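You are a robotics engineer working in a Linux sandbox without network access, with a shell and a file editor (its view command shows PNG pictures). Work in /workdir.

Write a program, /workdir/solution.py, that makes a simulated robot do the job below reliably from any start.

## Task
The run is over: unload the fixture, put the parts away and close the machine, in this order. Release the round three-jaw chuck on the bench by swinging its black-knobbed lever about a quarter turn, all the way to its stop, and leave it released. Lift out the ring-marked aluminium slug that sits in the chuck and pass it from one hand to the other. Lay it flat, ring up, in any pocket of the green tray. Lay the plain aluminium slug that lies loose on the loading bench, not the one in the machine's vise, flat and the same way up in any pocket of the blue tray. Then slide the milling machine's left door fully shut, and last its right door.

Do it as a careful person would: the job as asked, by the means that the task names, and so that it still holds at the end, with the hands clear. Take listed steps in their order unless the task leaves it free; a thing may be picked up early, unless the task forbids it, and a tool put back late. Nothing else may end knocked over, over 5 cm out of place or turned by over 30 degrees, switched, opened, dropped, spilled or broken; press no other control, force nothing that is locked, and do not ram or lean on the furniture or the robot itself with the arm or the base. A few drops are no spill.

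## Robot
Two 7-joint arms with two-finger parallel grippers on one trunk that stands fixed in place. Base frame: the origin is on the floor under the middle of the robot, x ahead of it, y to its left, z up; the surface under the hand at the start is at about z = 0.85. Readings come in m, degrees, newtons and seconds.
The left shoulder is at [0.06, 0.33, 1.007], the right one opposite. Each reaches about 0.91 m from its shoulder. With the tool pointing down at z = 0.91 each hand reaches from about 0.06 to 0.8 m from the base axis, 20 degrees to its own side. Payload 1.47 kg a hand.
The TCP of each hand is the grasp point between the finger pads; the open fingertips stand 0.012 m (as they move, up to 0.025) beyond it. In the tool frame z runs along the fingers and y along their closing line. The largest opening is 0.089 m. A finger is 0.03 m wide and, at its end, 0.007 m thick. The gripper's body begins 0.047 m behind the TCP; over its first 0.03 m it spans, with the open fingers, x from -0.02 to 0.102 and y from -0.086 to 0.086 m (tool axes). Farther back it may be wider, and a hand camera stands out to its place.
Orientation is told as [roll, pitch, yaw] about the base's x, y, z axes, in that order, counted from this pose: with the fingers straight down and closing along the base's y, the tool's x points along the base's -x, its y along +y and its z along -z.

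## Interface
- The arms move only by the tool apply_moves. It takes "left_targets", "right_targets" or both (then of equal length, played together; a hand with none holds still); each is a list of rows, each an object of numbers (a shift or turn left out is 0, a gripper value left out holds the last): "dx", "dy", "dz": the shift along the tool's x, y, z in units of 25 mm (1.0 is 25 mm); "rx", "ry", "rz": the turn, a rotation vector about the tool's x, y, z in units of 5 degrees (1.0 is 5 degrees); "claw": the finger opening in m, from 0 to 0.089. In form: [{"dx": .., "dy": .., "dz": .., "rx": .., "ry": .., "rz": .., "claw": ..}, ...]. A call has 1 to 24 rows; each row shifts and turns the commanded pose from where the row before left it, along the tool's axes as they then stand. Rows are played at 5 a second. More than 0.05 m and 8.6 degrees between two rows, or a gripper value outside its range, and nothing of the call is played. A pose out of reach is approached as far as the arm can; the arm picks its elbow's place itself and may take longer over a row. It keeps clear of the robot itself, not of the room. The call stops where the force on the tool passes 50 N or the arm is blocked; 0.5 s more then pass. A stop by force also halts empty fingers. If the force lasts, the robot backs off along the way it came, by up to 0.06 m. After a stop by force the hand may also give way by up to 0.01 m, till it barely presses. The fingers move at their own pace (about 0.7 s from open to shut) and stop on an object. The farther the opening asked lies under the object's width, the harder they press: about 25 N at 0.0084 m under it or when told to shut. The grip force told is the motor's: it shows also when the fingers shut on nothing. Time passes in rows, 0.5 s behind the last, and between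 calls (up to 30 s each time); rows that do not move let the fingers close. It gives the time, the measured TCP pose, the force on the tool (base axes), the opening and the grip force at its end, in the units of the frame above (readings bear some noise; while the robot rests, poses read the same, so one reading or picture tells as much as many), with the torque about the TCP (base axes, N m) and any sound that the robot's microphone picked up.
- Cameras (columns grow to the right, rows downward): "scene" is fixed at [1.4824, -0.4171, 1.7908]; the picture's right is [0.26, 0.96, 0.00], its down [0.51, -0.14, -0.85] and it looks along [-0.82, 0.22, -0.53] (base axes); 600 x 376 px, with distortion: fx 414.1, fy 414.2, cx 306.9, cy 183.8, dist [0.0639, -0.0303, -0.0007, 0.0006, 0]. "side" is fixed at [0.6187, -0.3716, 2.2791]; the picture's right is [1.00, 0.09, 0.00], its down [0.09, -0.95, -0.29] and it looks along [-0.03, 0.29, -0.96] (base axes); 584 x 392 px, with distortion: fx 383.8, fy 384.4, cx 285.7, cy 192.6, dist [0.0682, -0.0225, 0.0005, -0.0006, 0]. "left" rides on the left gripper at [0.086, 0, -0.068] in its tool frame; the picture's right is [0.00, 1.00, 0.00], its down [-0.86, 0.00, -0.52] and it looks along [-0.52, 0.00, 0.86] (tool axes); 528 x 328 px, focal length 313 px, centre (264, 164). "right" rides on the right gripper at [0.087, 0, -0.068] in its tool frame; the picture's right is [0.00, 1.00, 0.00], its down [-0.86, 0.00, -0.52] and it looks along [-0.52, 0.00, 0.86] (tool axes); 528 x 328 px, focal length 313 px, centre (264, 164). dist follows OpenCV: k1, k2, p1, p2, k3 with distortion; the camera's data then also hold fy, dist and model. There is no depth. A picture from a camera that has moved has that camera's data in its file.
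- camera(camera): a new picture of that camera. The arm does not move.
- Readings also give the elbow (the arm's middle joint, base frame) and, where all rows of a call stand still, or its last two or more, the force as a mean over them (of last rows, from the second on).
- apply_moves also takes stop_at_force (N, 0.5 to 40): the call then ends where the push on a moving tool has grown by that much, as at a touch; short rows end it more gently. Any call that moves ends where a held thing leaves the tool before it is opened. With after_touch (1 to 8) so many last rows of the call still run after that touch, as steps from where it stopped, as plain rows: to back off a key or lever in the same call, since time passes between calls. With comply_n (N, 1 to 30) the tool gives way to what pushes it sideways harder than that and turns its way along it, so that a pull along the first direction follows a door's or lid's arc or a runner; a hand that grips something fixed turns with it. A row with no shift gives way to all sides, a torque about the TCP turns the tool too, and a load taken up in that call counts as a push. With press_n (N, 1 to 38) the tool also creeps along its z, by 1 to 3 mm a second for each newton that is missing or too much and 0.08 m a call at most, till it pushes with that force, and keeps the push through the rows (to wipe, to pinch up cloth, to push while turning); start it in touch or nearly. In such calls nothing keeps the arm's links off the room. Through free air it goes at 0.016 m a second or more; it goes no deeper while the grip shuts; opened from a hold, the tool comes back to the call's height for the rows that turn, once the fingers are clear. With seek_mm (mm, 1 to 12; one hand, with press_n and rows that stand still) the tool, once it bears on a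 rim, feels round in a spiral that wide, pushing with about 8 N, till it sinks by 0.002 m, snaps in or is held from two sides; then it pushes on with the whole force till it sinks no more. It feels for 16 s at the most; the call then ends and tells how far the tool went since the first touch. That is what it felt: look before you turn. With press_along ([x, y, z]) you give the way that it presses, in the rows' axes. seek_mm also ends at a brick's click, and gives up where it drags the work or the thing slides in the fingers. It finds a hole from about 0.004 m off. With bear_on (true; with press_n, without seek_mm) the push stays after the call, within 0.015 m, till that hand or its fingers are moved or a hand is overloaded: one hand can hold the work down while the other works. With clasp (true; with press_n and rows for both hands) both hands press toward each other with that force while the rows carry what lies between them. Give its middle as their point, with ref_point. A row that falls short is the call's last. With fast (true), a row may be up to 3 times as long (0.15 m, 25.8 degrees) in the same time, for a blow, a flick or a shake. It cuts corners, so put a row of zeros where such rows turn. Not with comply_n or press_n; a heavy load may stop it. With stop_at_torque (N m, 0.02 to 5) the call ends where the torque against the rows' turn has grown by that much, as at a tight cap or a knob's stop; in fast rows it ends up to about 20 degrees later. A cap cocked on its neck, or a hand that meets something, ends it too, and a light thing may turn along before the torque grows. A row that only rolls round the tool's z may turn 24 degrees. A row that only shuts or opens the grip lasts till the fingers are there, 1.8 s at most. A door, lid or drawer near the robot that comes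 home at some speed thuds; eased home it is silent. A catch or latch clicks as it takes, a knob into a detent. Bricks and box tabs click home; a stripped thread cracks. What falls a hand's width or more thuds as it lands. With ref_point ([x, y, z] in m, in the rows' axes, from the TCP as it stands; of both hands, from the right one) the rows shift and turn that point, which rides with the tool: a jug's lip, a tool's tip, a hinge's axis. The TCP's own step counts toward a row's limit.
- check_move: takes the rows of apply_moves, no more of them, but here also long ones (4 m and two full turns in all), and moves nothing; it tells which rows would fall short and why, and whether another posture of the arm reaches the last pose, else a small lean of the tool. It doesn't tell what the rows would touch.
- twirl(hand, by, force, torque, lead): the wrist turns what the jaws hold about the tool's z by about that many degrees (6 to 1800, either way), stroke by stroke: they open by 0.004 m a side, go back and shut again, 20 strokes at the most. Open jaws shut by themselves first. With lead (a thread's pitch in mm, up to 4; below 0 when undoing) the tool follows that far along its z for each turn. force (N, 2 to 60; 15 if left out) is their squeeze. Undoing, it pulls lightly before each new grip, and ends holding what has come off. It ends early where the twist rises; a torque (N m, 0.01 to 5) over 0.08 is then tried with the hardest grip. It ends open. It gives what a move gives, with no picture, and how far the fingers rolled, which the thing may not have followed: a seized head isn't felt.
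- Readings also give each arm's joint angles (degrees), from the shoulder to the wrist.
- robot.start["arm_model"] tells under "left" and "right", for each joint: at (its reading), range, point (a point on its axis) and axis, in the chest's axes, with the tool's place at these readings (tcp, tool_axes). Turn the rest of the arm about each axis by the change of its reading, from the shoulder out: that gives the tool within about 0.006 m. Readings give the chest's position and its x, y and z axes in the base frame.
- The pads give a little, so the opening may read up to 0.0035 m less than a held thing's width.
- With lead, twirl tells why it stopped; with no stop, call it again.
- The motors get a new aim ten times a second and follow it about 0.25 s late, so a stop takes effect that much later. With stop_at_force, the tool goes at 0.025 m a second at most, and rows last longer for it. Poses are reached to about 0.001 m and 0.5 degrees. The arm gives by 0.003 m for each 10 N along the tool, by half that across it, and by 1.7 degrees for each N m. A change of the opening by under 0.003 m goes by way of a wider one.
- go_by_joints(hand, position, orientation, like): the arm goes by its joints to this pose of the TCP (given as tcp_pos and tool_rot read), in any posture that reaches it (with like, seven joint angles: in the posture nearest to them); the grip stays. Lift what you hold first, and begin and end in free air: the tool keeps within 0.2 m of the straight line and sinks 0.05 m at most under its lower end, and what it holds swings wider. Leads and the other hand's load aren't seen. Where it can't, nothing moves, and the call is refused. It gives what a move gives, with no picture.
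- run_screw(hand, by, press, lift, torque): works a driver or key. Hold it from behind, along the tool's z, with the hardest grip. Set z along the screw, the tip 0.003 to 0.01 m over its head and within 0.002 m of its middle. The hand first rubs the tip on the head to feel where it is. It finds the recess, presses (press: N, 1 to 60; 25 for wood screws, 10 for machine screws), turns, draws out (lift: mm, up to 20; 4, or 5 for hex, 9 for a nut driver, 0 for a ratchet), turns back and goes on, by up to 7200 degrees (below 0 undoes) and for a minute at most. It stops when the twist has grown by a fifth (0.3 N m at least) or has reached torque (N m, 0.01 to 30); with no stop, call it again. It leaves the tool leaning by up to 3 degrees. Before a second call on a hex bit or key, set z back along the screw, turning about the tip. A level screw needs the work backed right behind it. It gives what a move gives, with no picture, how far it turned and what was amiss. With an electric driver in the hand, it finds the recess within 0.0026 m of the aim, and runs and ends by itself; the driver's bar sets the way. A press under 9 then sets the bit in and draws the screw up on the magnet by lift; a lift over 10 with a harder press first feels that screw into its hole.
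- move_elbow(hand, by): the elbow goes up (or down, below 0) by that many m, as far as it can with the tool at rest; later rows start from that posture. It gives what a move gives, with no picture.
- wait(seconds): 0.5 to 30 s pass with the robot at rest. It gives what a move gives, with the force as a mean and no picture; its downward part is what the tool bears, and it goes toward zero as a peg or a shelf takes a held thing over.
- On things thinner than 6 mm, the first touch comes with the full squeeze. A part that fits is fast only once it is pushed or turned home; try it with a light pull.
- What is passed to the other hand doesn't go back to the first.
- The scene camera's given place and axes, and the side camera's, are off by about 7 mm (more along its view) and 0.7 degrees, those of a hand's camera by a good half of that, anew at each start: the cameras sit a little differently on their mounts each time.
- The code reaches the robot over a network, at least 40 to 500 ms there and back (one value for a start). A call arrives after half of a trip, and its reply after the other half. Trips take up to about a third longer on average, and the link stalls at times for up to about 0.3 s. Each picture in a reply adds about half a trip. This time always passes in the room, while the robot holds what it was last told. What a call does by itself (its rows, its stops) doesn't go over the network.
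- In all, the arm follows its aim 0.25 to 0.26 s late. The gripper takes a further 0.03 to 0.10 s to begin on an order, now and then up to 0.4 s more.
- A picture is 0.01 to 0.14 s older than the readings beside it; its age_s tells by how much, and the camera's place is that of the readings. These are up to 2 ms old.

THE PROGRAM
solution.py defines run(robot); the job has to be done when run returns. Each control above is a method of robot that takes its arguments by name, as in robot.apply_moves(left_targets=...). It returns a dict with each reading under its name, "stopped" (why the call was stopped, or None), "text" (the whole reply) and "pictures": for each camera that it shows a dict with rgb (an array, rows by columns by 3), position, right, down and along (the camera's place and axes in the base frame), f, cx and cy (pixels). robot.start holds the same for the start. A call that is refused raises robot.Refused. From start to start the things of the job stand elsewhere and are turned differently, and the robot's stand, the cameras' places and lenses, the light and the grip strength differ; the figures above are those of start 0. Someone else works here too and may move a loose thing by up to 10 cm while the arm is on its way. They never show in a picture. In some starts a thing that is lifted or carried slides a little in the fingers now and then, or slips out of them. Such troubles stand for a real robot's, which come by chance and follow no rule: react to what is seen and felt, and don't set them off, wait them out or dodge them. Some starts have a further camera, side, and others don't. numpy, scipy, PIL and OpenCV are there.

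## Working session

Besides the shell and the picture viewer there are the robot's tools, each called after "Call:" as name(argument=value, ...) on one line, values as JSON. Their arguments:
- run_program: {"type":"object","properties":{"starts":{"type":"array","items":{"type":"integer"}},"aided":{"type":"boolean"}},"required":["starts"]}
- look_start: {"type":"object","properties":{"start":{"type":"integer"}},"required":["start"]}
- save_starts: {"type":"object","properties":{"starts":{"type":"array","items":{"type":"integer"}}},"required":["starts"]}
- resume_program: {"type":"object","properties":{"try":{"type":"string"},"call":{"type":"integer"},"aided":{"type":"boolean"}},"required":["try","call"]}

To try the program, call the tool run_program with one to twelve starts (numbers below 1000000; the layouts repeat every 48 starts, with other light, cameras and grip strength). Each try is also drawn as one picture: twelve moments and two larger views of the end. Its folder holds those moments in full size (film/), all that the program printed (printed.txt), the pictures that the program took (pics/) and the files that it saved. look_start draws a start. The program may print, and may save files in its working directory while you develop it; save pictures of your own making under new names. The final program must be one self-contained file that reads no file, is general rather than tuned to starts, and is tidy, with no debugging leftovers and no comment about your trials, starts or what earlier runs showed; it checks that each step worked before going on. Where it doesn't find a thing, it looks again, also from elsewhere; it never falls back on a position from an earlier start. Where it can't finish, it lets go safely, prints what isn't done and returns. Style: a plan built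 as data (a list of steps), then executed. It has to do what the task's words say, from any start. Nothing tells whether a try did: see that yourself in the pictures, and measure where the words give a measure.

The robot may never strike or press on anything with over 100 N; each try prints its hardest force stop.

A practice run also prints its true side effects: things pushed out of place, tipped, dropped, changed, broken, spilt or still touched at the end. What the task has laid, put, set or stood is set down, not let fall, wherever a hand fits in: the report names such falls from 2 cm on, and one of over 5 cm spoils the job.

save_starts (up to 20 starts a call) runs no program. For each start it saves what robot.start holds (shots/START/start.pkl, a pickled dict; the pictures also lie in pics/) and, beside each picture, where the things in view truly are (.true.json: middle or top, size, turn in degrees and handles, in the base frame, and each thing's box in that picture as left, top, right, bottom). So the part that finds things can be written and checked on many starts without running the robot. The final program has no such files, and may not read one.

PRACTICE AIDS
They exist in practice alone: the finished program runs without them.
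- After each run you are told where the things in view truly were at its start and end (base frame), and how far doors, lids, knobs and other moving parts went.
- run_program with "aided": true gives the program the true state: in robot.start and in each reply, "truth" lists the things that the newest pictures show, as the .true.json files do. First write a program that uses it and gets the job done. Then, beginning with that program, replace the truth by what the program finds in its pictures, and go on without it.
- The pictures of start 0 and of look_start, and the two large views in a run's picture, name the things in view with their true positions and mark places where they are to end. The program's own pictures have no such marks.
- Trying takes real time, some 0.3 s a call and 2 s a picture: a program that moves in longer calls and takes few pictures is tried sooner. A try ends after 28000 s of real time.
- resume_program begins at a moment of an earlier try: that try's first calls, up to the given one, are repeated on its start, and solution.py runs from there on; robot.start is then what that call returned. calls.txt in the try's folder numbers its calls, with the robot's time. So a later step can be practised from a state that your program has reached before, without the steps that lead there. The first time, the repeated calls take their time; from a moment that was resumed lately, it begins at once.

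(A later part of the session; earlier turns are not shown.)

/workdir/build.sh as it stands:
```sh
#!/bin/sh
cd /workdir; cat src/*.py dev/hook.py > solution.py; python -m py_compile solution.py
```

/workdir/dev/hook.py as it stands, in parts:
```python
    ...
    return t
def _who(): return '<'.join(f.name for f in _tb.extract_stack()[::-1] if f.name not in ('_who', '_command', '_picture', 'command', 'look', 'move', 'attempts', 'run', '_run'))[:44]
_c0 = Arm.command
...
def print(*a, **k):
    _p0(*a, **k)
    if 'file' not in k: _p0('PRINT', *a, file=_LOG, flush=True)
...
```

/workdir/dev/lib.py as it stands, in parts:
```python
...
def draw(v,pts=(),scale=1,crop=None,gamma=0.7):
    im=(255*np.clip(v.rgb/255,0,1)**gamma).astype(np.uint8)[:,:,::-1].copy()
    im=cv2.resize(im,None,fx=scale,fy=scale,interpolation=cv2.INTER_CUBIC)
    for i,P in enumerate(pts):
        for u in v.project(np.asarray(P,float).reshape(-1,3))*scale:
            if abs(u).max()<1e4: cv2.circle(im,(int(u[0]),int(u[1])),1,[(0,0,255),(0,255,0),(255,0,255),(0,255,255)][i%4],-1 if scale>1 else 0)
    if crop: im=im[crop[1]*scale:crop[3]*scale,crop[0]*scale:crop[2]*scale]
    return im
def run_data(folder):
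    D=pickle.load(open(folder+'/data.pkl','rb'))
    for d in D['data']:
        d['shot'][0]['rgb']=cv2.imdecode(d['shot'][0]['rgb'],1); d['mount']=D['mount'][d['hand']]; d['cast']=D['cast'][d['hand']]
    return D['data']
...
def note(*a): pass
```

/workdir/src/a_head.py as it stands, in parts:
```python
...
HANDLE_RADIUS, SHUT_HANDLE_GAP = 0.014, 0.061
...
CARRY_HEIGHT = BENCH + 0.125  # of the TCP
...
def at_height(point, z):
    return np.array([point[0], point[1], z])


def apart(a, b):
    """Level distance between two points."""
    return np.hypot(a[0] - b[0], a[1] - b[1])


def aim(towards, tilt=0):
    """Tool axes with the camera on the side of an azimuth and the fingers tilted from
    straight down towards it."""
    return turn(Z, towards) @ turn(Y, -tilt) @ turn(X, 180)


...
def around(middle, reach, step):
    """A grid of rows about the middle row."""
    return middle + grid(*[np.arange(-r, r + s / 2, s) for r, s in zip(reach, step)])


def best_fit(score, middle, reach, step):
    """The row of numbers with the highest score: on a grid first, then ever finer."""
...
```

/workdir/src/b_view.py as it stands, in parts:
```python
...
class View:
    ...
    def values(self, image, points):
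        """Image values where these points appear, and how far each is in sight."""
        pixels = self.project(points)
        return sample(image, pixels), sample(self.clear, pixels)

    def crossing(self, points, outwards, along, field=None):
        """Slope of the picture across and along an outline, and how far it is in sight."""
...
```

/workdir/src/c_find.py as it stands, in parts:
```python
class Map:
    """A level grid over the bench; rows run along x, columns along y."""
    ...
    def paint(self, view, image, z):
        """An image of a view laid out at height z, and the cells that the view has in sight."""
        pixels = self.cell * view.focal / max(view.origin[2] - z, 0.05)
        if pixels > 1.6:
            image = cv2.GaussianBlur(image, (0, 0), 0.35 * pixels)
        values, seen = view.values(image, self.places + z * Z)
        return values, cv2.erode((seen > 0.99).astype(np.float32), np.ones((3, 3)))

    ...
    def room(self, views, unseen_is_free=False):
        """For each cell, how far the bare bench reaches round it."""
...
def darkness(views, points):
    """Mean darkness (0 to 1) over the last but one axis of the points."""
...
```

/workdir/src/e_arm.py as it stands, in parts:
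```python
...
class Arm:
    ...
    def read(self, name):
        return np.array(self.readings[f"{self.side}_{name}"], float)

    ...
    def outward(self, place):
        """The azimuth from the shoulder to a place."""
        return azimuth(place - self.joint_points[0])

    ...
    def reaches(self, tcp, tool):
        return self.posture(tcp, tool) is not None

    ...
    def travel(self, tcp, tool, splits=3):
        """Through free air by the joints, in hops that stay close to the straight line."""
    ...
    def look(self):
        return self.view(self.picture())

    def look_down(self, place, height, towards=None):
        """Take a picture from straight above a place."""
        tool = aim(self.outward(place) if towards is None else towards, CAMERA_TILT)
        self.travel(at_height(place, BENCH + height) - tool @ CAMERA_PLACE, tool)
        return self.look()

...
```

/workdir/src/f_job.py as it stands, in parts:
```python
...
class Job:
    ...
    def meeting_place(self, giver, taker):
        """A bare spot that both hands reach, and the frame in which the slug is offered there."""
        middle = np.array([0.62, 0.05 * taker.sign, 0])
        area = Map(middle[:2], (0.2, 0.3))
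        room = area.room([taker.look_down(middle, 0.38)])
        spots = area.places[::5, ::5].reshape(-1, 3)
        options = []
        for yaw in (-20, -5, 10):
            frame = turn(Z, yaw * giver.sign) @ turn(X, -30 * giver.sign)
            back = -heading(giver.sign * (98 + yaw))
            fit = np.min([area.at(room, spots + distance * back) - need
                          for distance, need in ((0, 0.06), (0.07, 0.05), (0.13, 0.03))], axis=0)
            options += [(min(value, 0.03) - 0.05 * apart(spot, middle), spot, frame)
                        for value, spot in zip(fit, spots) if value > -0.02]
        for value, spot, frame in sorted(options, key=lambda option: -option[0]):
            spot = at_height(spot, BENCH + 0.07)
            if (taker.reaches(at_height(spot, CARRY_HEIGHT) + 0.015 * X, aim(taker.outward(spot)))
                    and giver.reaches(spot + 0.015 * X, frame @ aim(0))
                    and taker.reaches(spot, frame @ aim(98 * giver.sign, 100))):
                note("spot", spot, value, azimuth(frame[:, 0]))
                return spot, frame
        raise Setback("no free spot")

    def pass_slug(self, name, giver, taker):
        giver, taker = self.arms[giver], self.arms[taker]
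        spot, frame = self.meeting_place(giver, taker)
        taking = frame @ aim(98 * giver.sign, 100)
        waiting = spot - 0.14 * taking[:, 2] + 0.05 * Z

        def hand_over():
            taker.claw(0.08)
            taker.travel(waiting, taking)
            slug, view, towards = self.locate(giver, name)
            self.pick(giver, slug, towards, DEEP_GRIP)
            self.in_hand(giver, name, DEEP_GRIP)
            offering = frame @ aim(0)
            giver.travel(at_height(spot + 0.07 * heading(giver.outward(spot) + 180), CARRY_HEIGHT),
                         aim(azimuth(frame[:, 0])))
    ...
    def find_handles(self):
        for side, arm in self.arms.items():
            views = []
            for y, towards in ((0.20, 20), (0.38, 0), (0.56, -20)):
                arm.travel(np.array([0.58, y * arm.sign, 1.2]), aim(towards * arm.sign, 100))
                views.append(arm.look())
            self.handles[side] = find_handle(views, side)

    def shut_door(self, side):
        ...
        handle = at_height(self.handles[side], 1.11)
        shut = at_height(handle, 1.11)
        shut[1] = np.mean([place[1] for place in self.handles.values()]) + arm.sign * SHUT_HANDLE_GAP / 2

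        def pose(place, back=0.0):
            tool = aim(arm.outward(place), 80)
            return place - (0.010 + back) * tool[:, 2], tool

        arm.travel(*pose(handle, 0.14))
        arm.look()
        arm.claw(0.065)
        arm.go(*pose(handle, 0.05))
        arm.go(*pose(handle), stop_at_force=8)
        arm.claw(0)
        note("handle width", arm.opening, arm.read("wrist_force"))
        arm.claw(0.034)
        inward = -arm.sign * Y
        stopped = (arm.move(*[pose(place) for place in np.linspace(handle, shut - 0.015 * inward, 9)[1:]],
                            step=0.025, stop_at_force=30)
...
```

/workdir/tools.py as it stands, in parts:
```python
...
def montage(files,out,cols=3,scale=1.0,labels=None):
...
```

```bash
cd /workdir; cut -c1-200 runs/010_start0/log.txt | grep -v PRINT; grep '^\*' runs/010_start1/log.txt | cut -c1-150; python - <<'EOF'
from dev.lib import *
ims=[]
for s in (0,1):
    D=run_data(f'runs/010_start{s}'); d=D[-1]; v=V(d)
    area=Map((0.62,-0.05),(0.2,0.3)); room=area.room([v]); rgb,seen=area.paint(v,v.rgb,0.86)
    im=np.clip(rgb,0,255).astype(np.uint8)[:,:,::-1].copy(); im[room==0]=im[room==0]*0.6+np.array([0,0,100]); im[room>0.07]=(0,200,0)
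    ims.append(im)
montage(ims,'v/a.png',cols=2,scale=2)
EOF
```

```text
1 travel<survey<<module><_run_code<_run_module l t 3.6 [0.3697 0.34   1.2199] F [-0.3, 0.6, -0.9] w 0.0885 q [-2, -50, 0, 126, 1, 73, -3]  
2 pic 2 ring- [0.64, 0.31, 0.918] tilt 0 round [0.434, 0.463, 0.865] tilt 0
3 travel<survey<<module><_run_code<_run_module r t 8.6 [ 0.3699 -0.34    1.2198] F [-0.4, -0.6, 0.0] w 0.0888 q [-3, -51, 0, 126, 1, 73, -3]  
4 pic 3 ring- [0.64, 0.31, 0.918] tilt 0 round [0.434, 0.463, 0.865] tilt 0
* chuck [0.636 0.306 0.   ] 0.597
* green ([ 0.3134 -0.3777  0.    ] 57.500 (1.000 1.000))
* blue ([ 0.328  -0.0484  0.    ] 14.250 (1.000 1.000))
* plain ([0.4348 0.4584 0.865 ] [0. 0. 1.] 0.771) 0.371
5 travel<look_down<release_chuck<<module><_run l t 14.4 [0.5972 0.3075 1.0266] F [0.3, -0.1, -0.7] w 0.0885 q [1, -8, 0, 128, 0, 28, 0]  
6 pic 4 ring- [0.64, 0.31, 0.918] tilt 0 round [0.434, 0.463, 0.865] tilt 0
* chuck [0.6406 0.311  0.    ] 0.758 jaw 0.380 knob [0.534  0.2487 0.903 ] 0.940
7 claw<release_chuck<<module><_run_code<_run_m l t 16.9 [0.5969 0.3075 1.027 ] F [-0.7, -0.2, -0.4] w 0.0501 q [1, -8, 0, 128, 0, 28, 0]  
8 travel<release_chuck<<module><_run_code<_run l t 18.9 [0.5343 0.2485 0.9749] F [-0.5, -0.4, -0.7] w 0.0501 q [3, 2, 6, 113, 0, 64, 40]  
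9 pic 5 ring- [0.64, 0.31, 0.918] tilt 0 round [0.434, 0.463, 0.865] tilt 0
* knob [0.5321 0.247  0.903 ] 0.968
10 go<release_chuck<<module><_run_code<_run_mod l t 22.9 [0.5307 0.2476 0.9147] F [0.0, -0.1, 0.3] w 0.0501 q [3, 5, 6, 120, 0, 55, 40]  
11 claw<release_chuck<<module><_run_code<_run_m l t 24.5 [0.5311 0.248  0.9151] F [0.2, 0.0, 0.2] w 0.027 q [3, 4, 6, 120, 0, 55, 40]  
12 release_chuck<<module><_run_code<_run_module l t 32.5 [0.5581 0.404  0.914 ] F [-2.6, -3.0, 1.8] w 0.028 q [-3, 9, -5, 114, 1, 56, -59]  
13 release_chuck<<module><_run_code<_run_module l t 35.7 [0.5796 0.4214 0.915 ] F [-2.4, -2.2, 1.2] w 0.028 q [-5, 13, -5, 108, 1, 58, -74] stopped in row 11 (left hand): the force on the tool changed
* swing 91.605 stopped in row 11 (left hand): the force on the tool changed by as much as was asked; the commanded pose now l
14 claw<release_chuck<<module><_run_code<_run_m l t 37.0 [0.58   0.4233 0.9159] F [0.6, 0.0, -0.2] w 0.05 q [-5, 13, -5, 108, 1, 57, -75]  
15 rise<release_chuck<<module><_run_code<_run_m l t 38.5 [0.5803 0.4235 0.9894] F [0.1, -0.4, -0.2] w 0.05 q [-5, 10, -5, 100, 1, 68, -74]  
16 pic 6 ring- [0.64, 0.31, 0.917] tilt 0 round [0.434, 0.463, 0.865] tilt 0
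* knob ([0.578  0.4182 0.903 ] 0.998)
17 travel<look_down<meeting_place<pass_slug<<mo r t 42.0 [ 0.5846 -0.0684  1.128 ] F [0.2, -0.3, 0.4] w 0.0888 q [24, -1, 2, 104, 0, 45, 0]  
18 pic 7 ring- [0.64, 0.31, 0.917] tilt 0 round [0.434, 0.463, 0.865] tilt 0
* spot [ 0.69 -0.1   0.92] 0.026 10.000
19 claw<hand_over<pass_slug<<module><_run_code< r t 44.7 [ 0.5849 -0.0673  1.1266] F [-0.7, -0.6, 0.3] w 0.0801 q [24, -1, 2, 104, 0, 45, 0]  
20 claw<recover<pass_slug<<module><_run_code<_r l t 46.3 [0.5803 0.4234 0.9896] F [0.3, 0.1, 0.5] w 0.0878 q [-5, 10, -5, 100, 1, 68, -74]  
* cpu 4.861
* chuck [0.634 0.456 0.   ] 0.612
* green ([ 0.3356 -0.1025  0.    ] 123.500 (0.999 1.000))
* blue ([0.3658 0.2076 0.    ] 99.500 (0.999 1.000))
* plain ([0.2639 0.6209 0.865 ] [0. 0. 1.] 0.873) 0.527
* chuck [0.6401 0.4603 0.    ] 0.709 jaw 0.306 knob [0.5317 0.3972 0.903 ] 1.000
* knob [0.5321 0.397  0.903 ] 0.983
* swing 91.882 stopped in row 12 (left hand): the force on the tool changed by as much as was asked; the commanded pose now l
* knob ([0.5777 0.5683 0.903 ] 0.996)
* spot [ 0.68 -0.07  0.92] -0.002 10.000
* cpu 10.851
```

View /workdir/v/a.png

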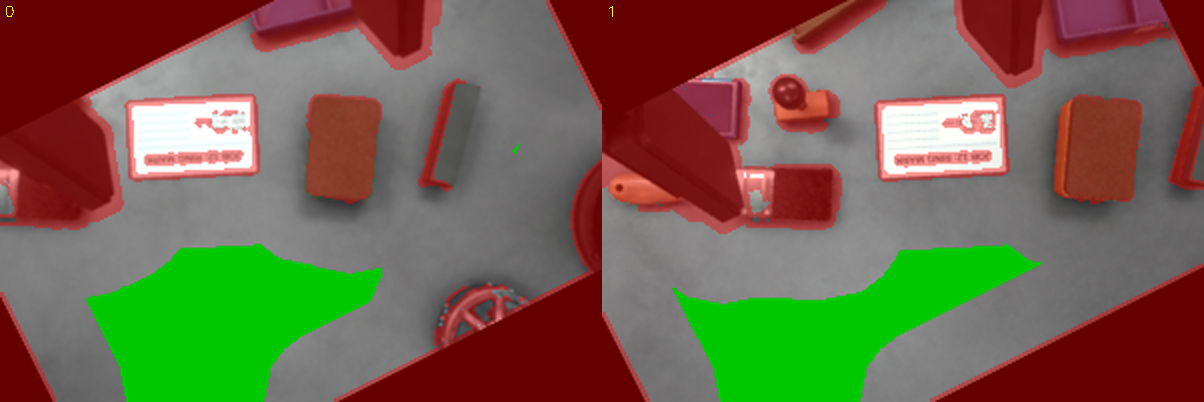

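```bash
cd /workdir && python - <<'EOF'
s=open('src/f_job.py').read()
s=s.replace("room = area.room([taker.look_down(middle, 0.38)])","room = area.room([taker.look_down(middle, 0.38, 0)])")
s=s.replace("for yaw in (-20, -5, 10):","for yaw in (-25, -15, -5, 5):")
s=s.replace('''            if (taker.reaches(at_height(spot, CARRY_HEIGHT) + 0.015 * X, aim(taker.outward(spot)))
                    and giver.reaches(spot + 0.015 * X, frame @ aim(0))
                    and taker.reaches(spot, frame @ aim(98 * giver.sign, 100))):''','''            taking = frame @ aim(98 * giver.sign, 100)
            if (taker.reaches(at_height(spot, CARRY_HEIGHT) + 0.015 * X, aim(taker.outward(spot)))
                    and giver.reaches(spot + 0.015 * X, frame @ aim(0))
                    and taker.reaches(spot - 0.12 * taking[:, 2] + 0.03 * Z, taking)):''')
s=s.replace("waiting = spot - 0.14 * taking[:, 2] + 0.05 * Z","waiting = spot - 0.12 * taking[:, 2] + 0.03 * Z")
s=s.replace("for value, spot in zip(fit, spots) if value > -0.02]","for value, spot in zip(fit, spots) if value > -0.02 and apart(spot, taker.joint_points[0]) < 0.7]")
open('src/f_job.py','w').write(s)
s=open('dev/hook.py').read()
s=s.replace("'attempts', 'run', '_run'))[:44]","'attempts', 'run', '_run')).split('<<')[0].split('<_run')[0][:32]")
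open('dev/hook.py','w').write(s)
EOF
./build.sh
```

```text
(no output)
```

Call:
run_program(starts=[0,1], aided=true)

```text
start 0: the program ran to its end; ended at 338 s after 153 calls; force stops 0; side effects: none; picture: runs/011_start0/film.png
truly, at the start (base frame, m): chuck lever middle [0.539, 0.251, 0.896], turned to 90.3 degrees (shut 0.0, open 100.0); ring-marked aluminium slug middle [0.64, 0.31, 0.918], turned -90.0 degrees; done tray top [0.313, -0.378, 0.855], turned -122.0 degrees; round aluminium slug middle [0.434, 0.463, 0.865], turned -158.0 degrees; raw tray top [0.326, -0.047, 0.855], turned 14.0 degrees; left sliding door middle [0.969, 0.491, 1.372], slid to 0.353 (shut 0.0, open 0.353); right sliding door middle [0.969, -0.627, 1.372], slid to 0.353 (shut 0.0, open 0.353)
truly, at the end (base frame, m): chuck lever middle [0.582, 0.411, 0.896], turned to -0.0 degrees (shut 0.0, open 100.0); ring-marked aluminium slug middle [0.384, -0.334, 0.87], turned -112.0 degrees; done tray top [0.313, -0.378, 0.855], turned -122.0 degrees; round aluminium slug middle [0.388, 0.01, 0.87], turned 123.0 degrees; raw tray top [0.326, -0.047, 0.855], turned 14.0 degrees; left sliding door middle [0.969, 0.138, 1.372], slid to -0.0 (shut 0.0, open 0.353); right sliding door middle [0.969, -0.274, 1.372], slid to -0.0 (shut 0.0, open 0.353); green parts tray middle [0.313, -0.378, 0.859], turned -122.0 degrees; inspection stamp middle [0.525, -0.3, 0.885], turned -85.0 degrees; ink pad middle [0.525, -0.41, 0.856], turned -93.0 degrees; left chuck jaw middle [0.614, 0.355, 0.911], slid to -0.0 (shut 0.0, open 0.01); right chuck jaw middle [0.614, 0.265, 0.911], slid to -0.0 (shut 0.0, open 0.01); chip brush middle [0.61, -0.38, 0.858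], turned 88.0 degrees; scrap tin middle [0.56, 0.61, 0.88], turned -90.0 degrees; rear chuck jaw middle [0.692, 0.31, 0.911], slid to -0.0 (shut 0.0, open 0.01); aluminium offcut middle [0.542, 0.62, 0.861], turned -90.0 degrees
truly, parts that move: chuck lever turns from 0 (shut) to 100 (open) degrees: 90.3 at the start, -0 to 90.3 on the way, -0 at the end; left sliding door slides from 0 (shut) to 353 (open) mm: 353 at the start, -0 to 353 on the way, -0 at the end; right sliding door slides from 0 (shut) to 353 (open) mm: 353 at the start, -0 to 353 on the way, -0 at the end; left chuck jaw slides from 0 (shut) to 10 (open) mm: 7.9 at the start, -0 to 7.9 on the way, -0 at the end; right chuck jaw slides from 0 (shut) to 10 (open) mm: 7.9 at the start, -0 to 7.9 on the way, -0 at the end; rear chuck jaw slides from 0 (shut) to 10 (open) mm: 7.9 at the start, -0 to 7.9 on the way, -0 at the end; gauge plunger knob slides from 0 (shut) to 15 (open) mm: -0 at the start, -0 to -0 on the way, -0 at the end; air valve lever turns from 0 (shut) to 90 (open) degrees: 90 at the start, 90 to 90 on the way, 90 at the end
Trying again: the slug is no longer between the fingers.
The job is done.

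start 1: the program ran to its end; ended at 295 s after 163 calls; force stops 0; side effects: none; picture: runs/011_start1/film.png
truly, at the start (base frame, m): chuck lever middle [0.539, 0.401, 0.896], turned to 90.3 degrees (shut 0.0, open 100.0); ring-marked aluminium slug middle [0.64, 0.46, 0.918], turned -90.0 degrees; done tray top [0.336, -0.103, 0.855], turned -56.0 degrees; round aluminium slug middle [0.267, 0.623, 0.865], turned 84.0 degrees; raw tray top [0.367, 0.207, 0.855], turned 100.0 degrees; left sliding door middle [0.969, 0.641, 1.372], slid to 0.353 (shut 0.0, open 0.353); right sliding door middle [0.969, -0.476, 1.372], slid to 0.353 (shut 0.0, open 0.353)
truly, at the end (base frame, m): chuck lever middle [0.582, 0.561, 0.896], turned to -0.0 degrees (shut 0.0, open 100.0); ring-marked aluminium slug middle [0.407, -0.143, 0.87], turned -98.0 degrees; done tray top [0.336, -0.103, 0.855], turned -56.0 degrees; round aluminium slug middle [0.318, 0.273, 0.87], turned 11.0 degrees; raw tray top [0.367, 0.207, 0.855], turned 99.0 degrees; left sliding door middle [0.969, 0.288, 1.372], slid to -0.0 (shut 0.0, open 0.353); right sliding door middle [0.969, -0.123, 1.372], slid to -0.0 (shut 0.0, open 0.353); right chuck jaw middle [0.614, 0.415, 0.911], slid to -0.0 (shut 0.0, open 0.01); left chuck jaw middle [0.614, 0.505, 0.911], slid to -0.0 (shut 0.0, open 0.01); ink pad middle [0.525, -0.26, 0.856], turned -93.0 degrees; blue parts tray middle [0.367, 0.207, 0.859], turned 99.0 degrees; oilstone middle [0.555, 0.25, 0.862], turned -15.0 degrees; rear chuck jaw middle [0.692, 0.46, 0.911], slid to -0.0 (shut 0.0, open 0.01); inspection stamp middle [0.525, -0.15, 0.885], turned -85.0 degrees; chip brush middle [0.61, -0.23, 0.858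], turned 88.0 degrees; sponge middle [0.57, 0.14, 0.866]
truly, parts that move: chuck lever turns from 0 (shut) to 100 (open) degrees: 90.3 at the start, -0 to 90.3 on the way, -0 at the end; left sliding door slides from 0 (shut) to 353 (open) mm: 353 at the start, -0 to 353 on the way, -0 at the end; right sliding door slides from 0 (shut) to 353 (open) mm: 353 at the start, -0 to 353 on the way, -0 at the end; right chuck jaw slides from 0 (shut) to 10 (open) mm: 7.9 at the start, -0 to 7.9 on the way, -0 at the end; left chuck jaw slides from 0 (shut) to 10 (open) mm: 7.9 at the start, -0 to 7.9 on the way, -0 at the end; rear chuck jaw slides from 0 (shut) to 10 (open) mm: 7.9 at the start, -0 to 7.9 on the way, -0 at the end; gauge plunger knob slides from 0 (shut) to 15 (open) mm: -0 at the start, -0 to -0 on the way, -0 at the end; tool drawer slides from 0 (shut) to 380 (open) mm: 0 at the start, 0 to 0 on the way, 0 at the end
Trying again: the slug is no longer between the fingers.
Trying again: the slug left the left hand.
The job is done.
```

```bash
cd /workdir; cat > short.sh <<'EOF'
#!/bin/sh
# notes, truth lines and stops only
grep -E '^\*|PRINT|MOVED| pic |stopped' $1/log.txt | sed -e 's/0\.    *\]/0]/g; s/\[0\. 0\. 1\.\]//; s/the force on the tool changed.*/TOUCH/; s/ q \[[^]]*\]//' | cut -c1-${2:-170}
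EOF
chmod +x short.sh; ./short.sh runs/011_start1 | sed -n '12,200p'; echo; ./short.sh runs/011_start0 | grep -E 'door|handle|depth|stowed|spot|between'
```

```text
* swing 92.020 stopped in row 12 (left hand): TOUCH
17 pic 6 ring- [0.64, 0.46, 0.917] tilt 0 round [0.267, 0.623, 0.865] tilt 0
* knob ([0.5775 0.5684 0.903 ] 0.997)
20 pic 7 ring- [0.64, 0.46, 0.917] tilt 0 round [0.267, 0.623, 0.865] tilt 0
* spot [ 0.68 -0.07  0.92] -0.003 5.000
25 pic 8 ring- [0.64, 0.46, 0.917] tilt 0 round [0.267, 0.623, 0.865] tilt 0
* located ring-marked ([0.6401 0.4603 0.918 ]  0.906) ring 0.966
28 pic 9 ring- [0.64, 0.46, 0.917] tilt 0 round [0.267, 0.623, 0.865] tilt 0
* between ([0.6406 0.46   0.918 ]  0.983)
31 pic 10 ring- [0.639, 0.459, 0.963] tilt 1 round [0.267, 0.623, 0.865] tilt 0
* held ring-marked [0.6387 0.4593 0.9604] offset [-0.0068  0.      0.0138] 0.520 1.127
34 pic 11 ring- [0.68, -0.072, 0.918] tilt 30 round [0.267, 0.623, 0.865] tilt 0
* held ring-marked [ 0.6794 -0.0727  0.9172] offset [-0.0066  0.      0.0163] 0.000 1.200
41 pic 12 ring- [0.679, -0.072, 0.917] tilt 30 round [0.267, 0.623, 0.865] tilt 0
* held ring-marked [ 0.6788 -0.0714  0.9163] offset [-0.001   0.      0.0138] -100.480 1.047
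43 feel<pass_slug r t 81.7 [ 0.6824 -0.0831  0.8836] F [-0.1, 0.3, 0.4] w 0.058 stopped in row 8 (right hand): TOUCH
50 pic 13 ring- [0.686, -0.07, 0.865] tilt 0 round [0.267, 0.623, 0.865] tilt 0
* located ring-marked ([ 0.6859 -0.0694  0.865 ]  1.169) ring 0.945
53 pic 14 ring- [0.686, -0.07, 0.865] tilt 0 round [0.267, 0.623, 0.865] tilt 0
* between ([ 0.6864 -0.0695  0.865 ]  0.873)
56 pic 15 ring- [0.69, -0.068, 0.956] tilt 0 round [0.267, 0.623, 0.865] tilt 0
* held ring-marked [ 0.6889 -0.0682  0.9535] offset [0.0015 0.     0.021 ] 0.520 0.849
59 pic 16 ring- [0.383, -0.157, 0.955] tilt 0 round [0.267, 0.623, 0.865] tilt 0
* held ring-marked [ 0.3819 -0.1575  0.9536] offset [0.0015 0.     0.0209] 0.520 0.855
* green ([ 0.3346 -0.103   0] 123.630 (1.000 1.000))
61 pic 17 ring- [0.409, -0.144, 0.898] tilt 0 round [0.267, 0.623, 0.865] tilt 0
* held ring-marked [ 0.4087 -0.144   0.8972] offset [0.0012 0.     0.0209] 0.000 1.009
* green ([ 0.335 -0.103  0] 123.760 (0.979 1.000))
63 feel<lay<stow r t 110.2 [ 0.4053 -0.1442  0.89  ] F [-0.9, 0.1, -1.9] w 0.058 stopped in row 8 (right hand): TOUCH
* depth [-0.0008  0.0002  0.0141]
66 pic 18 ring- [0.407, -0.143, 0.87] tilt 0 round [0.267, 0.623, 0.865] tilt 0
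* stowed ring-marked ([ 0.4069 -0.1428  0.8695]  1.348) ring 0.945 [-0.0002  0.001  -0.0005]
71 pic 19 ring- [0.407, -0.143, 0.87] tilt 0 round [0.267, 0.623, 0.865] tilt 0
* located plain ([0.2664 0.6241 0.865 ]  1.181) ring 0.214
74 pic 20 ring- [0.407, -0.143, 0.87] tilt 0 round [0.274, 0.721, 0.865] tilt 0
* between ([0.2745 0.6196 0.865 ]  0.078)
PRINT Trying again: the slug is no longer between the fingers.
77 pic 21 ring- [0.407, -0.143, 0.87] tilt 0 round [0.274, 0.721, 0.865] tilt 0
79 pic 22 ring- [0.407, -0.143, 0.87] tilt 0 round [0.274, 0.721, 0.865] tilt 0
* wide plain ([0.2747 0.7229 0.865 ]  0.658)
81 pic 23 ring- [0.407, -0.143, 0.87] tilt 0 round [0.274, 0.721, 0.865] tilt 0
* located plain ([0.2743 0.7217 0.865 ]  1.100) ring 0.179
84 pic 24 ring- [0.407, -0.143, 0.87] tilt 0 round [0.274, 0.721, 0.865] tilt 0
* between ([0.2745 0.7212 0.865 ]  0.836)
86 go<pick<lay<stow l t 138.6 [0.2746 0.7204 0.9742] F [-0.2, -0.1, -0.2] w 0.0003 stopped in row 5 (left hand): the held thing left the tool; the commanded pose is now t
PRINT Trying again: the slug left the left hand.
89 pic 25 ring- [0.407, -0.143, 0.87] tilt 0 round [0.276, 0.72, 0.865] tilt 0
* located plain ([0.276  0.7207 0.865 ]  1.062) ring 0.184
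92 pic 26 ring- [0.407, -0.143, 0.87] tilt 0 round [0.276, 0.72, 0.865] tilt 0
* between ([0.2758 0.72   0.865 ]  0.790)
95 pic 27 ring- [0.407, -0.143, 0.87] tilt 0 round [0.275, 0.721, 0.952] tilt 1
* held plain [0.2753 0.721  0.9509] offset [-0.001   0.      0.0228] 0.000 1.180
98 pic 28 ring- [0.407, -0.143, 0.87] tilt 0 round [0.286, 0.28, 0.953] tilt 0
* held plain [0.286  0.2806 0.9524] offset [-0.0014  0.      0.0226] 0.000 1.061
* blue ([0.367  0.2075 0] 99.500 (1.000 1.000))
100 pic 29 ring- [0.407, -0.143, 0.87] tilt 0 round [0.318, 0.275, 0.896] tilt 0
* held plain [0.3175 0.2751 0.8959] offset [-0.0014  0.      0.0226] 0.000 0.964
* blue ([0.3672 0.2073 0] 99.750 (1.000 1.000))
102 feel<lay<stow l t 158.9 [0.319  0.2728 0.8922] F [-0.5, -0.5, -1.7] w 0.058 stopped in row 8 (left hand): TOUCH
* depth [-0.0003 -0.0008  0.0146]
105 pic 30 ring- [0.407, -0.143, 0.87] tilt 0 round [0.318, 0.273, 0.87] tilt 0
* stowed plain ([0.3182 0.2734 0.8698]  1.238) ring 0.084 [ 0.0003 -0.0005 -0.0002]
111 pic 31 ring- [0.407, -0.143, 0.87] tilt 0 round [0.318, 0.273, 0.87] tilt 0
114 pic 32 ring- [0.407, -0.143, 0.87] tilt 0 round [0.318, 0.273, 0.87] tilt 0
116 pic 33 ring- [0.407, -0.143, 0.87] tilt 0 round [0.318, 0.273, 0.87] tilt 0
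120 pic 34 ring- [0.407, -0.143, 0.87] tilt 0 round [0.318, 0.273, 0.87] tilt 0
123 pic 35 ring- [0.407, -0.143, 0.87] tilt 0 round [0.318, 0.273, 0.87] tilt 0
125 pic 36 ring- [0.407, -0.143, 0.87] tilt 0 round [0.318, 0.273, 0.87] tilt 0
129 pic 37 ring- [0.407, -0.143, 0.87] tilt 0 round [0.318, 0.273, 0.87] tilt 0
* handle width 0.028 [-1.2 -2.3  0.3]
136 shut_door l t 233.9 [0.8709 0.1097 1.1118] F [-1.2, 3.0, 1.0] w 0.0347 stopped in row 24 (left hand): TOUCH
* door left [ 0.0024 -0.0033 -0] stopped in row 24 (left hand): TOUCH
142 pic 38 ring- [0.407, -0.143, 0.87] tilt 0 round [0.318, 0.273, 0.87] tilt 0
148 pic 39 ring- [0.407, -0.143, 0.87] tilt 0 round [0.318, 0.273, 0.87] tilt 0
* handle width 0.028 [-0.3  0.9  0.4]
155 shut_door r t 282.0 [0.8732 0.0493 1.1125] F [3.4, -3.1, 0.7] w 0.0352 stopped in row 20 (right hand): TOUCH
* door right [0.0041 0.004  0.0007] stopped in row 20 (right hand): TOUCH
161 pic 40 ring- [0.407, -0.143, 0.87] tilt 0 round [0.318, 0.273, 0.87] tilt 0
PRINT The job is done.
* cpu 12.999

* spot [ 0.68 -0.1   0.92] 0.022 5.000
* between ([0.6441 0.31   0.918 ]  0.711)
* between ([ 0.6784 -0.1024  0.865 ]  0.924)
* depth [0.001  0.0008 0.0141]
* stowed ring-marked ([ 0.3834 -0.3341  0.8702]  1.185) ring 0.949 [0.0011 0.0005 0.0002]
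* between ([0.4406 0.4708 0.865 ]  0.100)
PRINT Trying again: the slug is no longer between the fingers.
* between ([0.3656 0.504  0.865 ]  0.833)
* depth [ 0.0001 -0.001   0.014 ]
* stowed plain ([0.3879 0.011  0.8688]  1.068) ring 0.153 [ 0.0004 -0.0006 -0.0012]
* handle width 0.028 [-0.3  3.1 -0.1]
126 shut_door l t 268.6 [ 0.872  -0.0391  1.1122] F [0.0, 3.7, -0.4] w 0.0347 stopped in row 22 (left hand): TOUCH
* door left [ 0.003  -0.0031  0.0004] stopped in row 22 (left hand): TOUCH
* handle width 0.029 [-2.4  2.6 -0.9]
145 shut_door r t 323.9 [ 0.873 -0.1    1.11 ] F [0.1, -2.9, 0.8] w 0.0349 stopped in row 24 (right hand): TOUCH
* door right [ 0.0045  0.0037 -0.0017] stopped in row 24 (right hand): TOUCH
```

```bash
cd /workdir && python - <<'EOF'
from dev.lib import *
D=run_data('runs/011_start1'); ims=[]
for i in (31,32,33,34,35,36,37,39,40):
    d=D[i]; v=V(d); H=np.array(d['known'][d['hand']+' sliding door']['handles'][0])
    ims.append(draw(v,[[at_height(H,z) for z in np.arange(1.05,1.36,0.05)]],1))
montage(ims,'v/a.png',cols=3)
EOF
```

```text
(no output)
```

View /workdir/v/a.png

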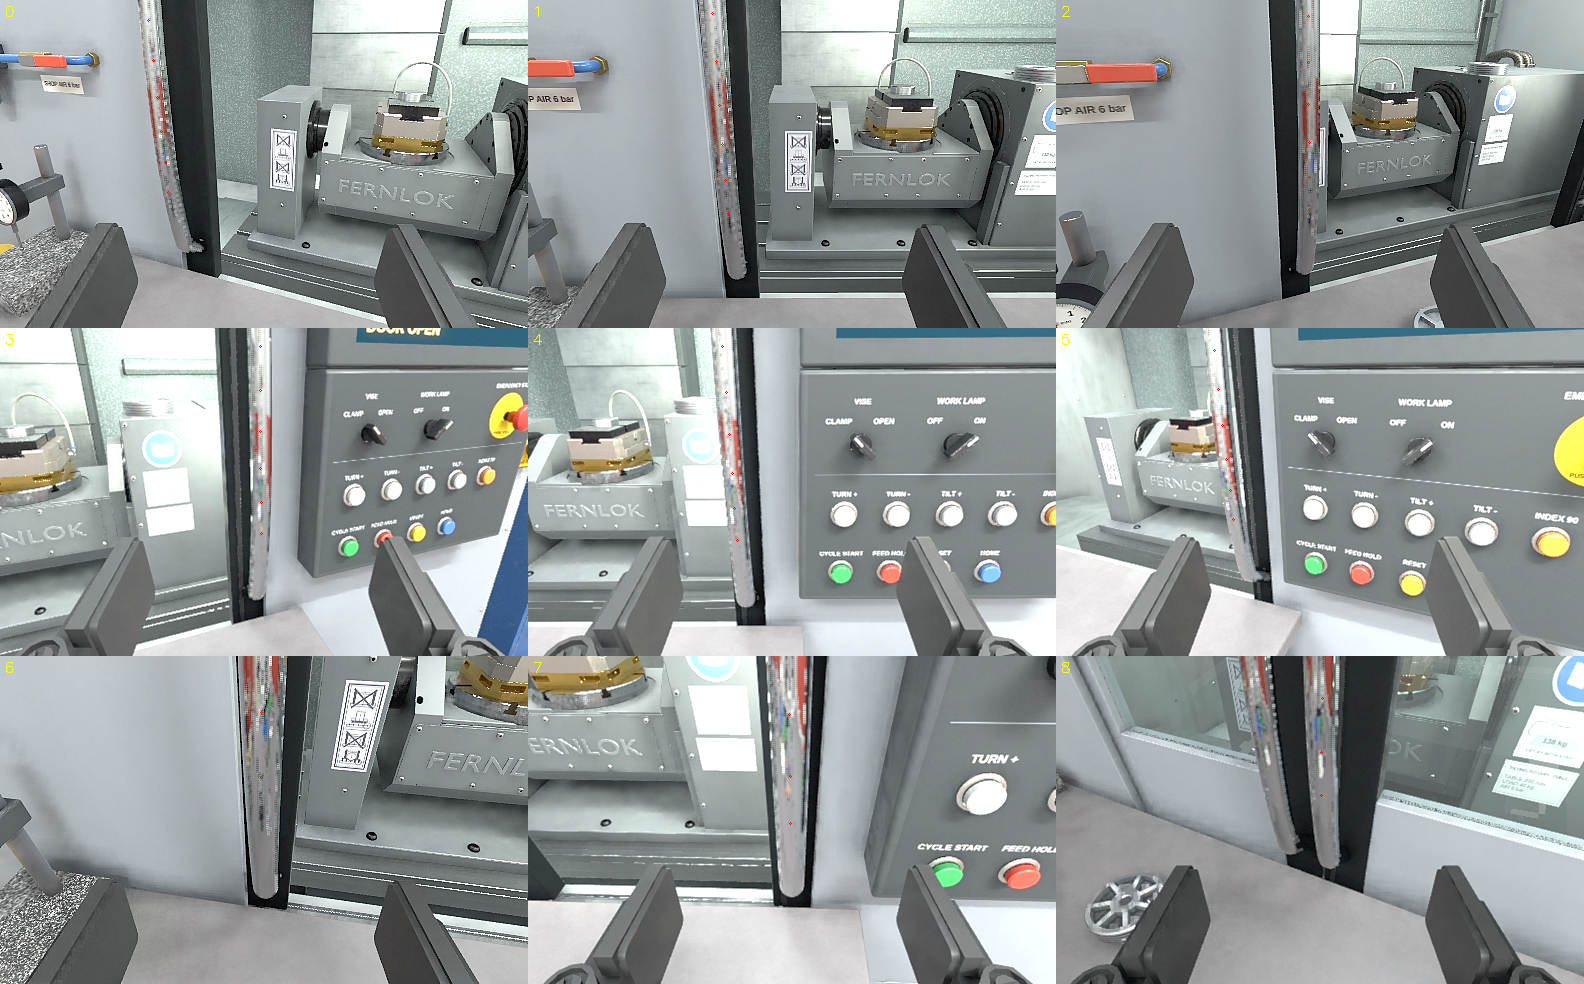

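```bash
cd /workdir && cat > src/d_door.py <<'EOF'


# --------------------------------------------------------------------------- door handles

def handle_clarity(views, places):
    """How well the views show an upright chrome bar before a black stile at each place."""
    line = places[:, None] * (1, 1, 0) + np.linspace(HANDLE_GRIP - 0.02, HANDLE_GRIP + 0.13, 30)[:, None] * Z
    total, sight = 0, 0
    for view in views:
        aside = np.cross(Z, places - view.origin)[:, None]
        aside /= np.linalg.norm(aside, axis=2, keepdims=True)
        rims, backing, mottle, shine = [], [], [], []
        for side in (-aside, aside):
            across, _, seen = view.crossing(line + HANDLE_RADIUS * side, side, Z)
            rims.append(np.sqrt(np.abs(across)).mean(1) / 4)
            backing.append(darkness([view], line + 1.35 * HANDLE_RADIUS * side))
            inside = line + 0.5 * HANDLE_RADIUS * side
            mottle.append(np.minimum(np.abs(view.crossing(inside, side, Z)[1]), 4).mean(1) / 2)
            shine.append(1 - darkness([view], inside))
        seen = np.minimum(view.values(view.grey, line)[1].mean(1) * 2, 1)
        total = total + seen * (np.mean(rims, 0) * (0.5 + np.max(backing, 0) / 2)
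                                * np.minimum(np.min(mottle, 0), 1) * np.min(shine, 0))
        sight = sight + seen
    return total / np.maximum(sight, min(len(views), 2.5))


def find_handle(views, near, reach):
    """The place of a door handle within this reach of a place, and how clearly it shows."""
    return best_fit(lambda rows: handle_clarity(views, rows), at_height(near, HANDLE_GRIP),
                    (*reach, 0), (0.005, 0.002, 1))
EOF
sed -i 's/^HANDLE_RADIUS, SHUT_HANDLE_GAP = .*/HANDLE_RADIUS, HANDLE_GRIP, SHUT_HANDLE_GAP = 0.014, BENCH + 0.26, 0.061/' src/a_head.py
cat > dev/t_door.py <<'EOF'
from dev.lib import *
import time
for f in sys.argv[1:]:
    D=run_data(f)
    for h,sg in(('left',1),('right',-1)):
        ds=[d for d in D if d['hand']==h and 'find_handles' in d['tag']]
        if not ds: continue
        vs=[V(d) for d in ds]; H=np.array(ds[-1]['known'][h+' sliding door']['handles'][0])
        t=time.time(); p,q=find_handle(vs,(0.88,0.38*sg),(0.12,0.3)); t=time.time()-t
        rows=around(np.array([0.88,0.38*sg,1.11]),(0.12,0.3,0),(0.005,0.002,1)); sc=handle_clarity(vs,rows)
        far=(abs(rows[:,0]-H[0])>0.025)|(abs(rows[:,1]-H[1])>0.02); i=np.where(far,sc,0).argmax()
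        near=[V(d) for d in D if d['hand']==h and 'shut_door' in d['tag']][:1]
        p2,q2=find_handle(vs+near,p,(0.02,0.02))
        print(f[5:],h,(p-H)[:2]*1000,'%.2f'%q,'other',(rows[i]-H)[:2]*1000,'%.2f'%sc[i],'near',(p2-H)[:2]*1000,'%.2f'%q2,'%.1fs'%t)
EOF
python -m dev.t_door runs/011_start0 runs/011_start1
```

```text
011_start0 left [ -88. -125.] 0.45 other [ -88. -125.] 0.45 near [ -88. -125.] 0.37 2.2s
011_start0 right [ 2.  -0.5] 0.99 other [112.  42.] 0.83 near [ 2.   -0.26] 0.79 2.0s
011_start1 left [3.25 0.  ] 0.68 other [   7. -100.] 0.49 near [3.25 0.24] 0.55 2.1s
011_start1 right [10.15  0.  ] 1.28 other [77. 46.] 0.85 near [10.15 -0.26] 1.01 2.5s
```

```bash
cd /workdir && python - <<'EOF'
from dev.lib import *
ims=[]
for s in (0,1):
  D=run_data(f'runs/011_start{s}')
  for h in('left','right'):
    ds=[d for d in D if d['hand']==h and ('find_handles' in d['tag'] or 'shut_door' in d['tag'])][:4]
    H=np.array(ds[2]['known'][h+' sliding door']['handles'][0])
    for d in ds:
        v=V(d); a=np.cross(Z,H-v.origin); a/=np.linalg.norm(a)
        P=at_height(H,0)+np.arange(1.33,0.98,-0.001)[:,None,None]*Z-np.arange(-0.09,0.09,0.001)[None,:,None]*a
        im=(255*np.clip(v.values(v.rgb,P)[0]/255,0,1)**0.8).astype(np.uint8)[:,:,::-1].copy()
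        for k in(90-14,90+14): im[::10,k]=(0,255,0)
        ims.append(im)
montage(ims,'v/a.png',cols=8,scale=1.1)
EOF
```

```text
(no output)
```

View /workdir/v/a.png

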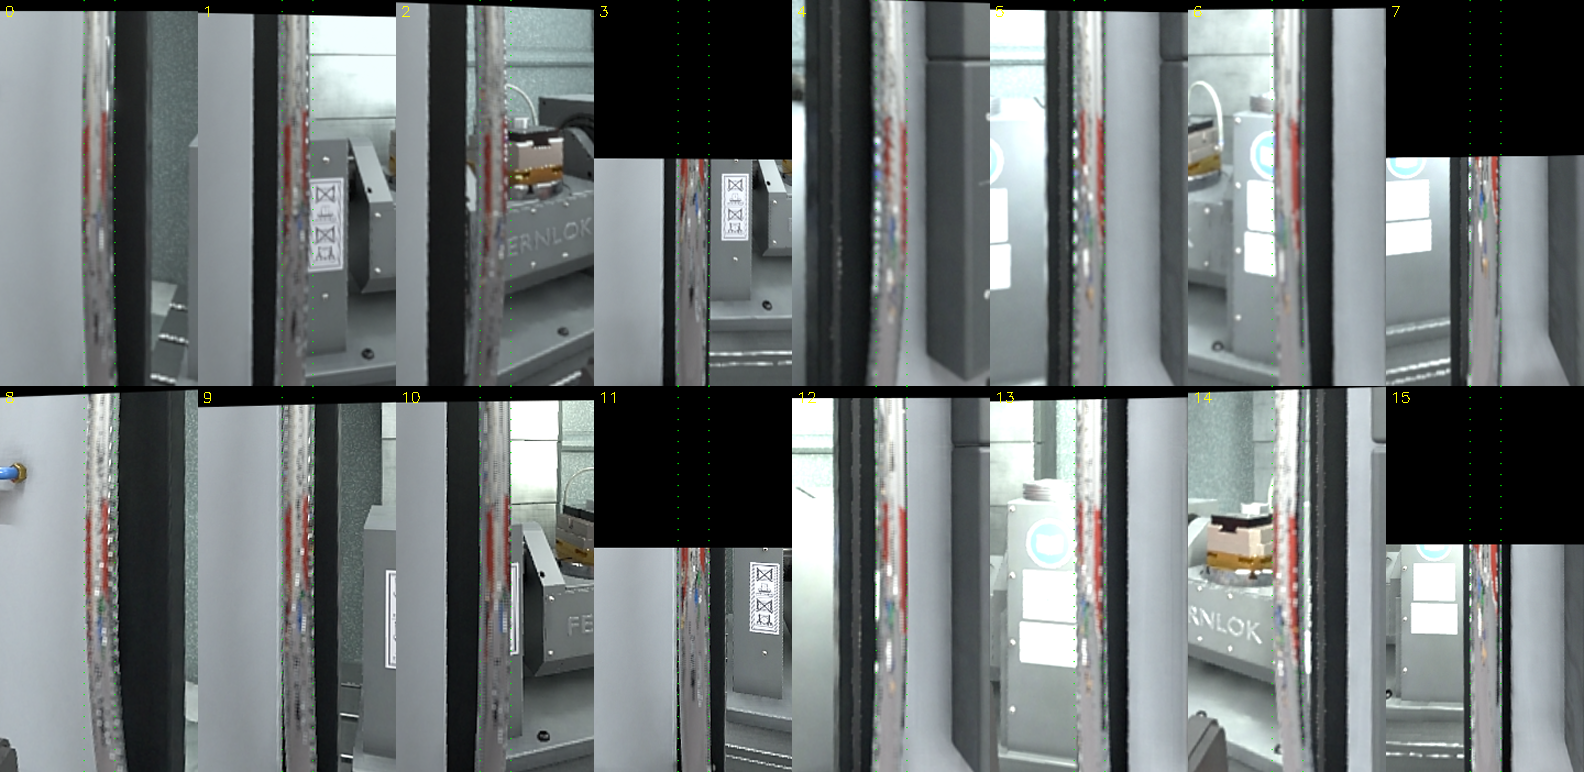

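```bash
cd /workdir && cat > src/d_door.py <<'EOF'


# --------------------------------------------------------------------------- door handles

def handle_clarity(views, places):
    """How well views from one height show an upright chrome bar before a black stile at each
    place. Such a bar mirrors the room in bands that lie alike in all of the views."""
    line = places[:, None] * (1, 1, 0) + np.linspace(HANDLE_GRIP - 0.02, HANDLE_GRIP + 0.17, 24)[:, None] * Z
    looks, bands = [], []
    for view in views:
        aside = np.cross(Z, places - view.origin)[:, None]
        aside *= HANDLE_RADIUS / np.linalg.norm(aside, axis=2, keepdims=True)
        sides = np.array([-aside, aside])
        rims = np.sqrt(np.abs(view.crossing(line + 0.95 * sides, sides, Z)[0])).mean((0, 2)) / 4
        backing = darkness([view], line + 1.5 * sides).max(0)
        shine = 1 - darkness([view], line + 0.5 * sides).max(0)
        looks.append((0.3 + rims) * (0.15 + backing) * shine)
        colours = np.mean([view.values(view.rgb, line + share * sides)[0] for share in (0.25, 0.45, 0.65)], 0)
        bands.append(colours - colours.mean(2, keepdims=True))
    shared = np.mean([(a * b).mean((2, 3)) for a, b in itertools.combinations(bands, 2)], 0)
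    agreement = shared / (np.mean([(band ** 2).mean((2, 3)) for band in bands], 0) + 150)
    return np.mean(looks, 0) * np.maximum(agreement.min(0), 0)


def find_handle(views, near, reach):
    """The place of a door handle within this reach of a place, and how clearly it shows."""
    return best_fit(lambda rows: handle_clarity(views, rows), at_height(near, HANDLE_GRIP),
                    (*reach, 0), (0.005, 0.002, 1))
EOF
sed -i "/near=\[V(d)/d; /p2,q2=/d; s/'near',(p2-H)\[:2\]\*1000,'%.2f'%q2,//" dev/t_door.py; python -m dev.t_door runs/011_start0 runs/011_start1
```

```text
011_start0 left [-4.25  1.  ] 0.39 other [-28.  -9.] 0.27 2.2s
011_start0 right [-3.   -1.24] 0.77 other [-103.  -80.] 0.23 1.4s
011_start1 left [-0.5 -1. ] 0.62 other [-28.  -6.] 0.22 1.5s
011_start1 right [-0.5  -1.74] 0.77 other [-98.  88.] 0.27 1.9s
```

```bash
cd /workdir && python - <<'EOF'
s=open('src/f_job.py').read()
s=s.replace("            self.handles[side] = find_handle(views, side)\n","            self.handles[side], clarity = find_handle(views, (0.88, 0.38 * arm.sign), (0.12, 0.3))\n            note('handle', self.handles[side], clarity)\n")
s=s.replace("        arm.travel(*pose(handle, 0.14))\n        arm.look()\n","        arm.travel(*pose(handle, 0.14))\n")
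open('src/f_job.py','w').write(s)
EOF
./build.sh
```

```text
(no output)
```

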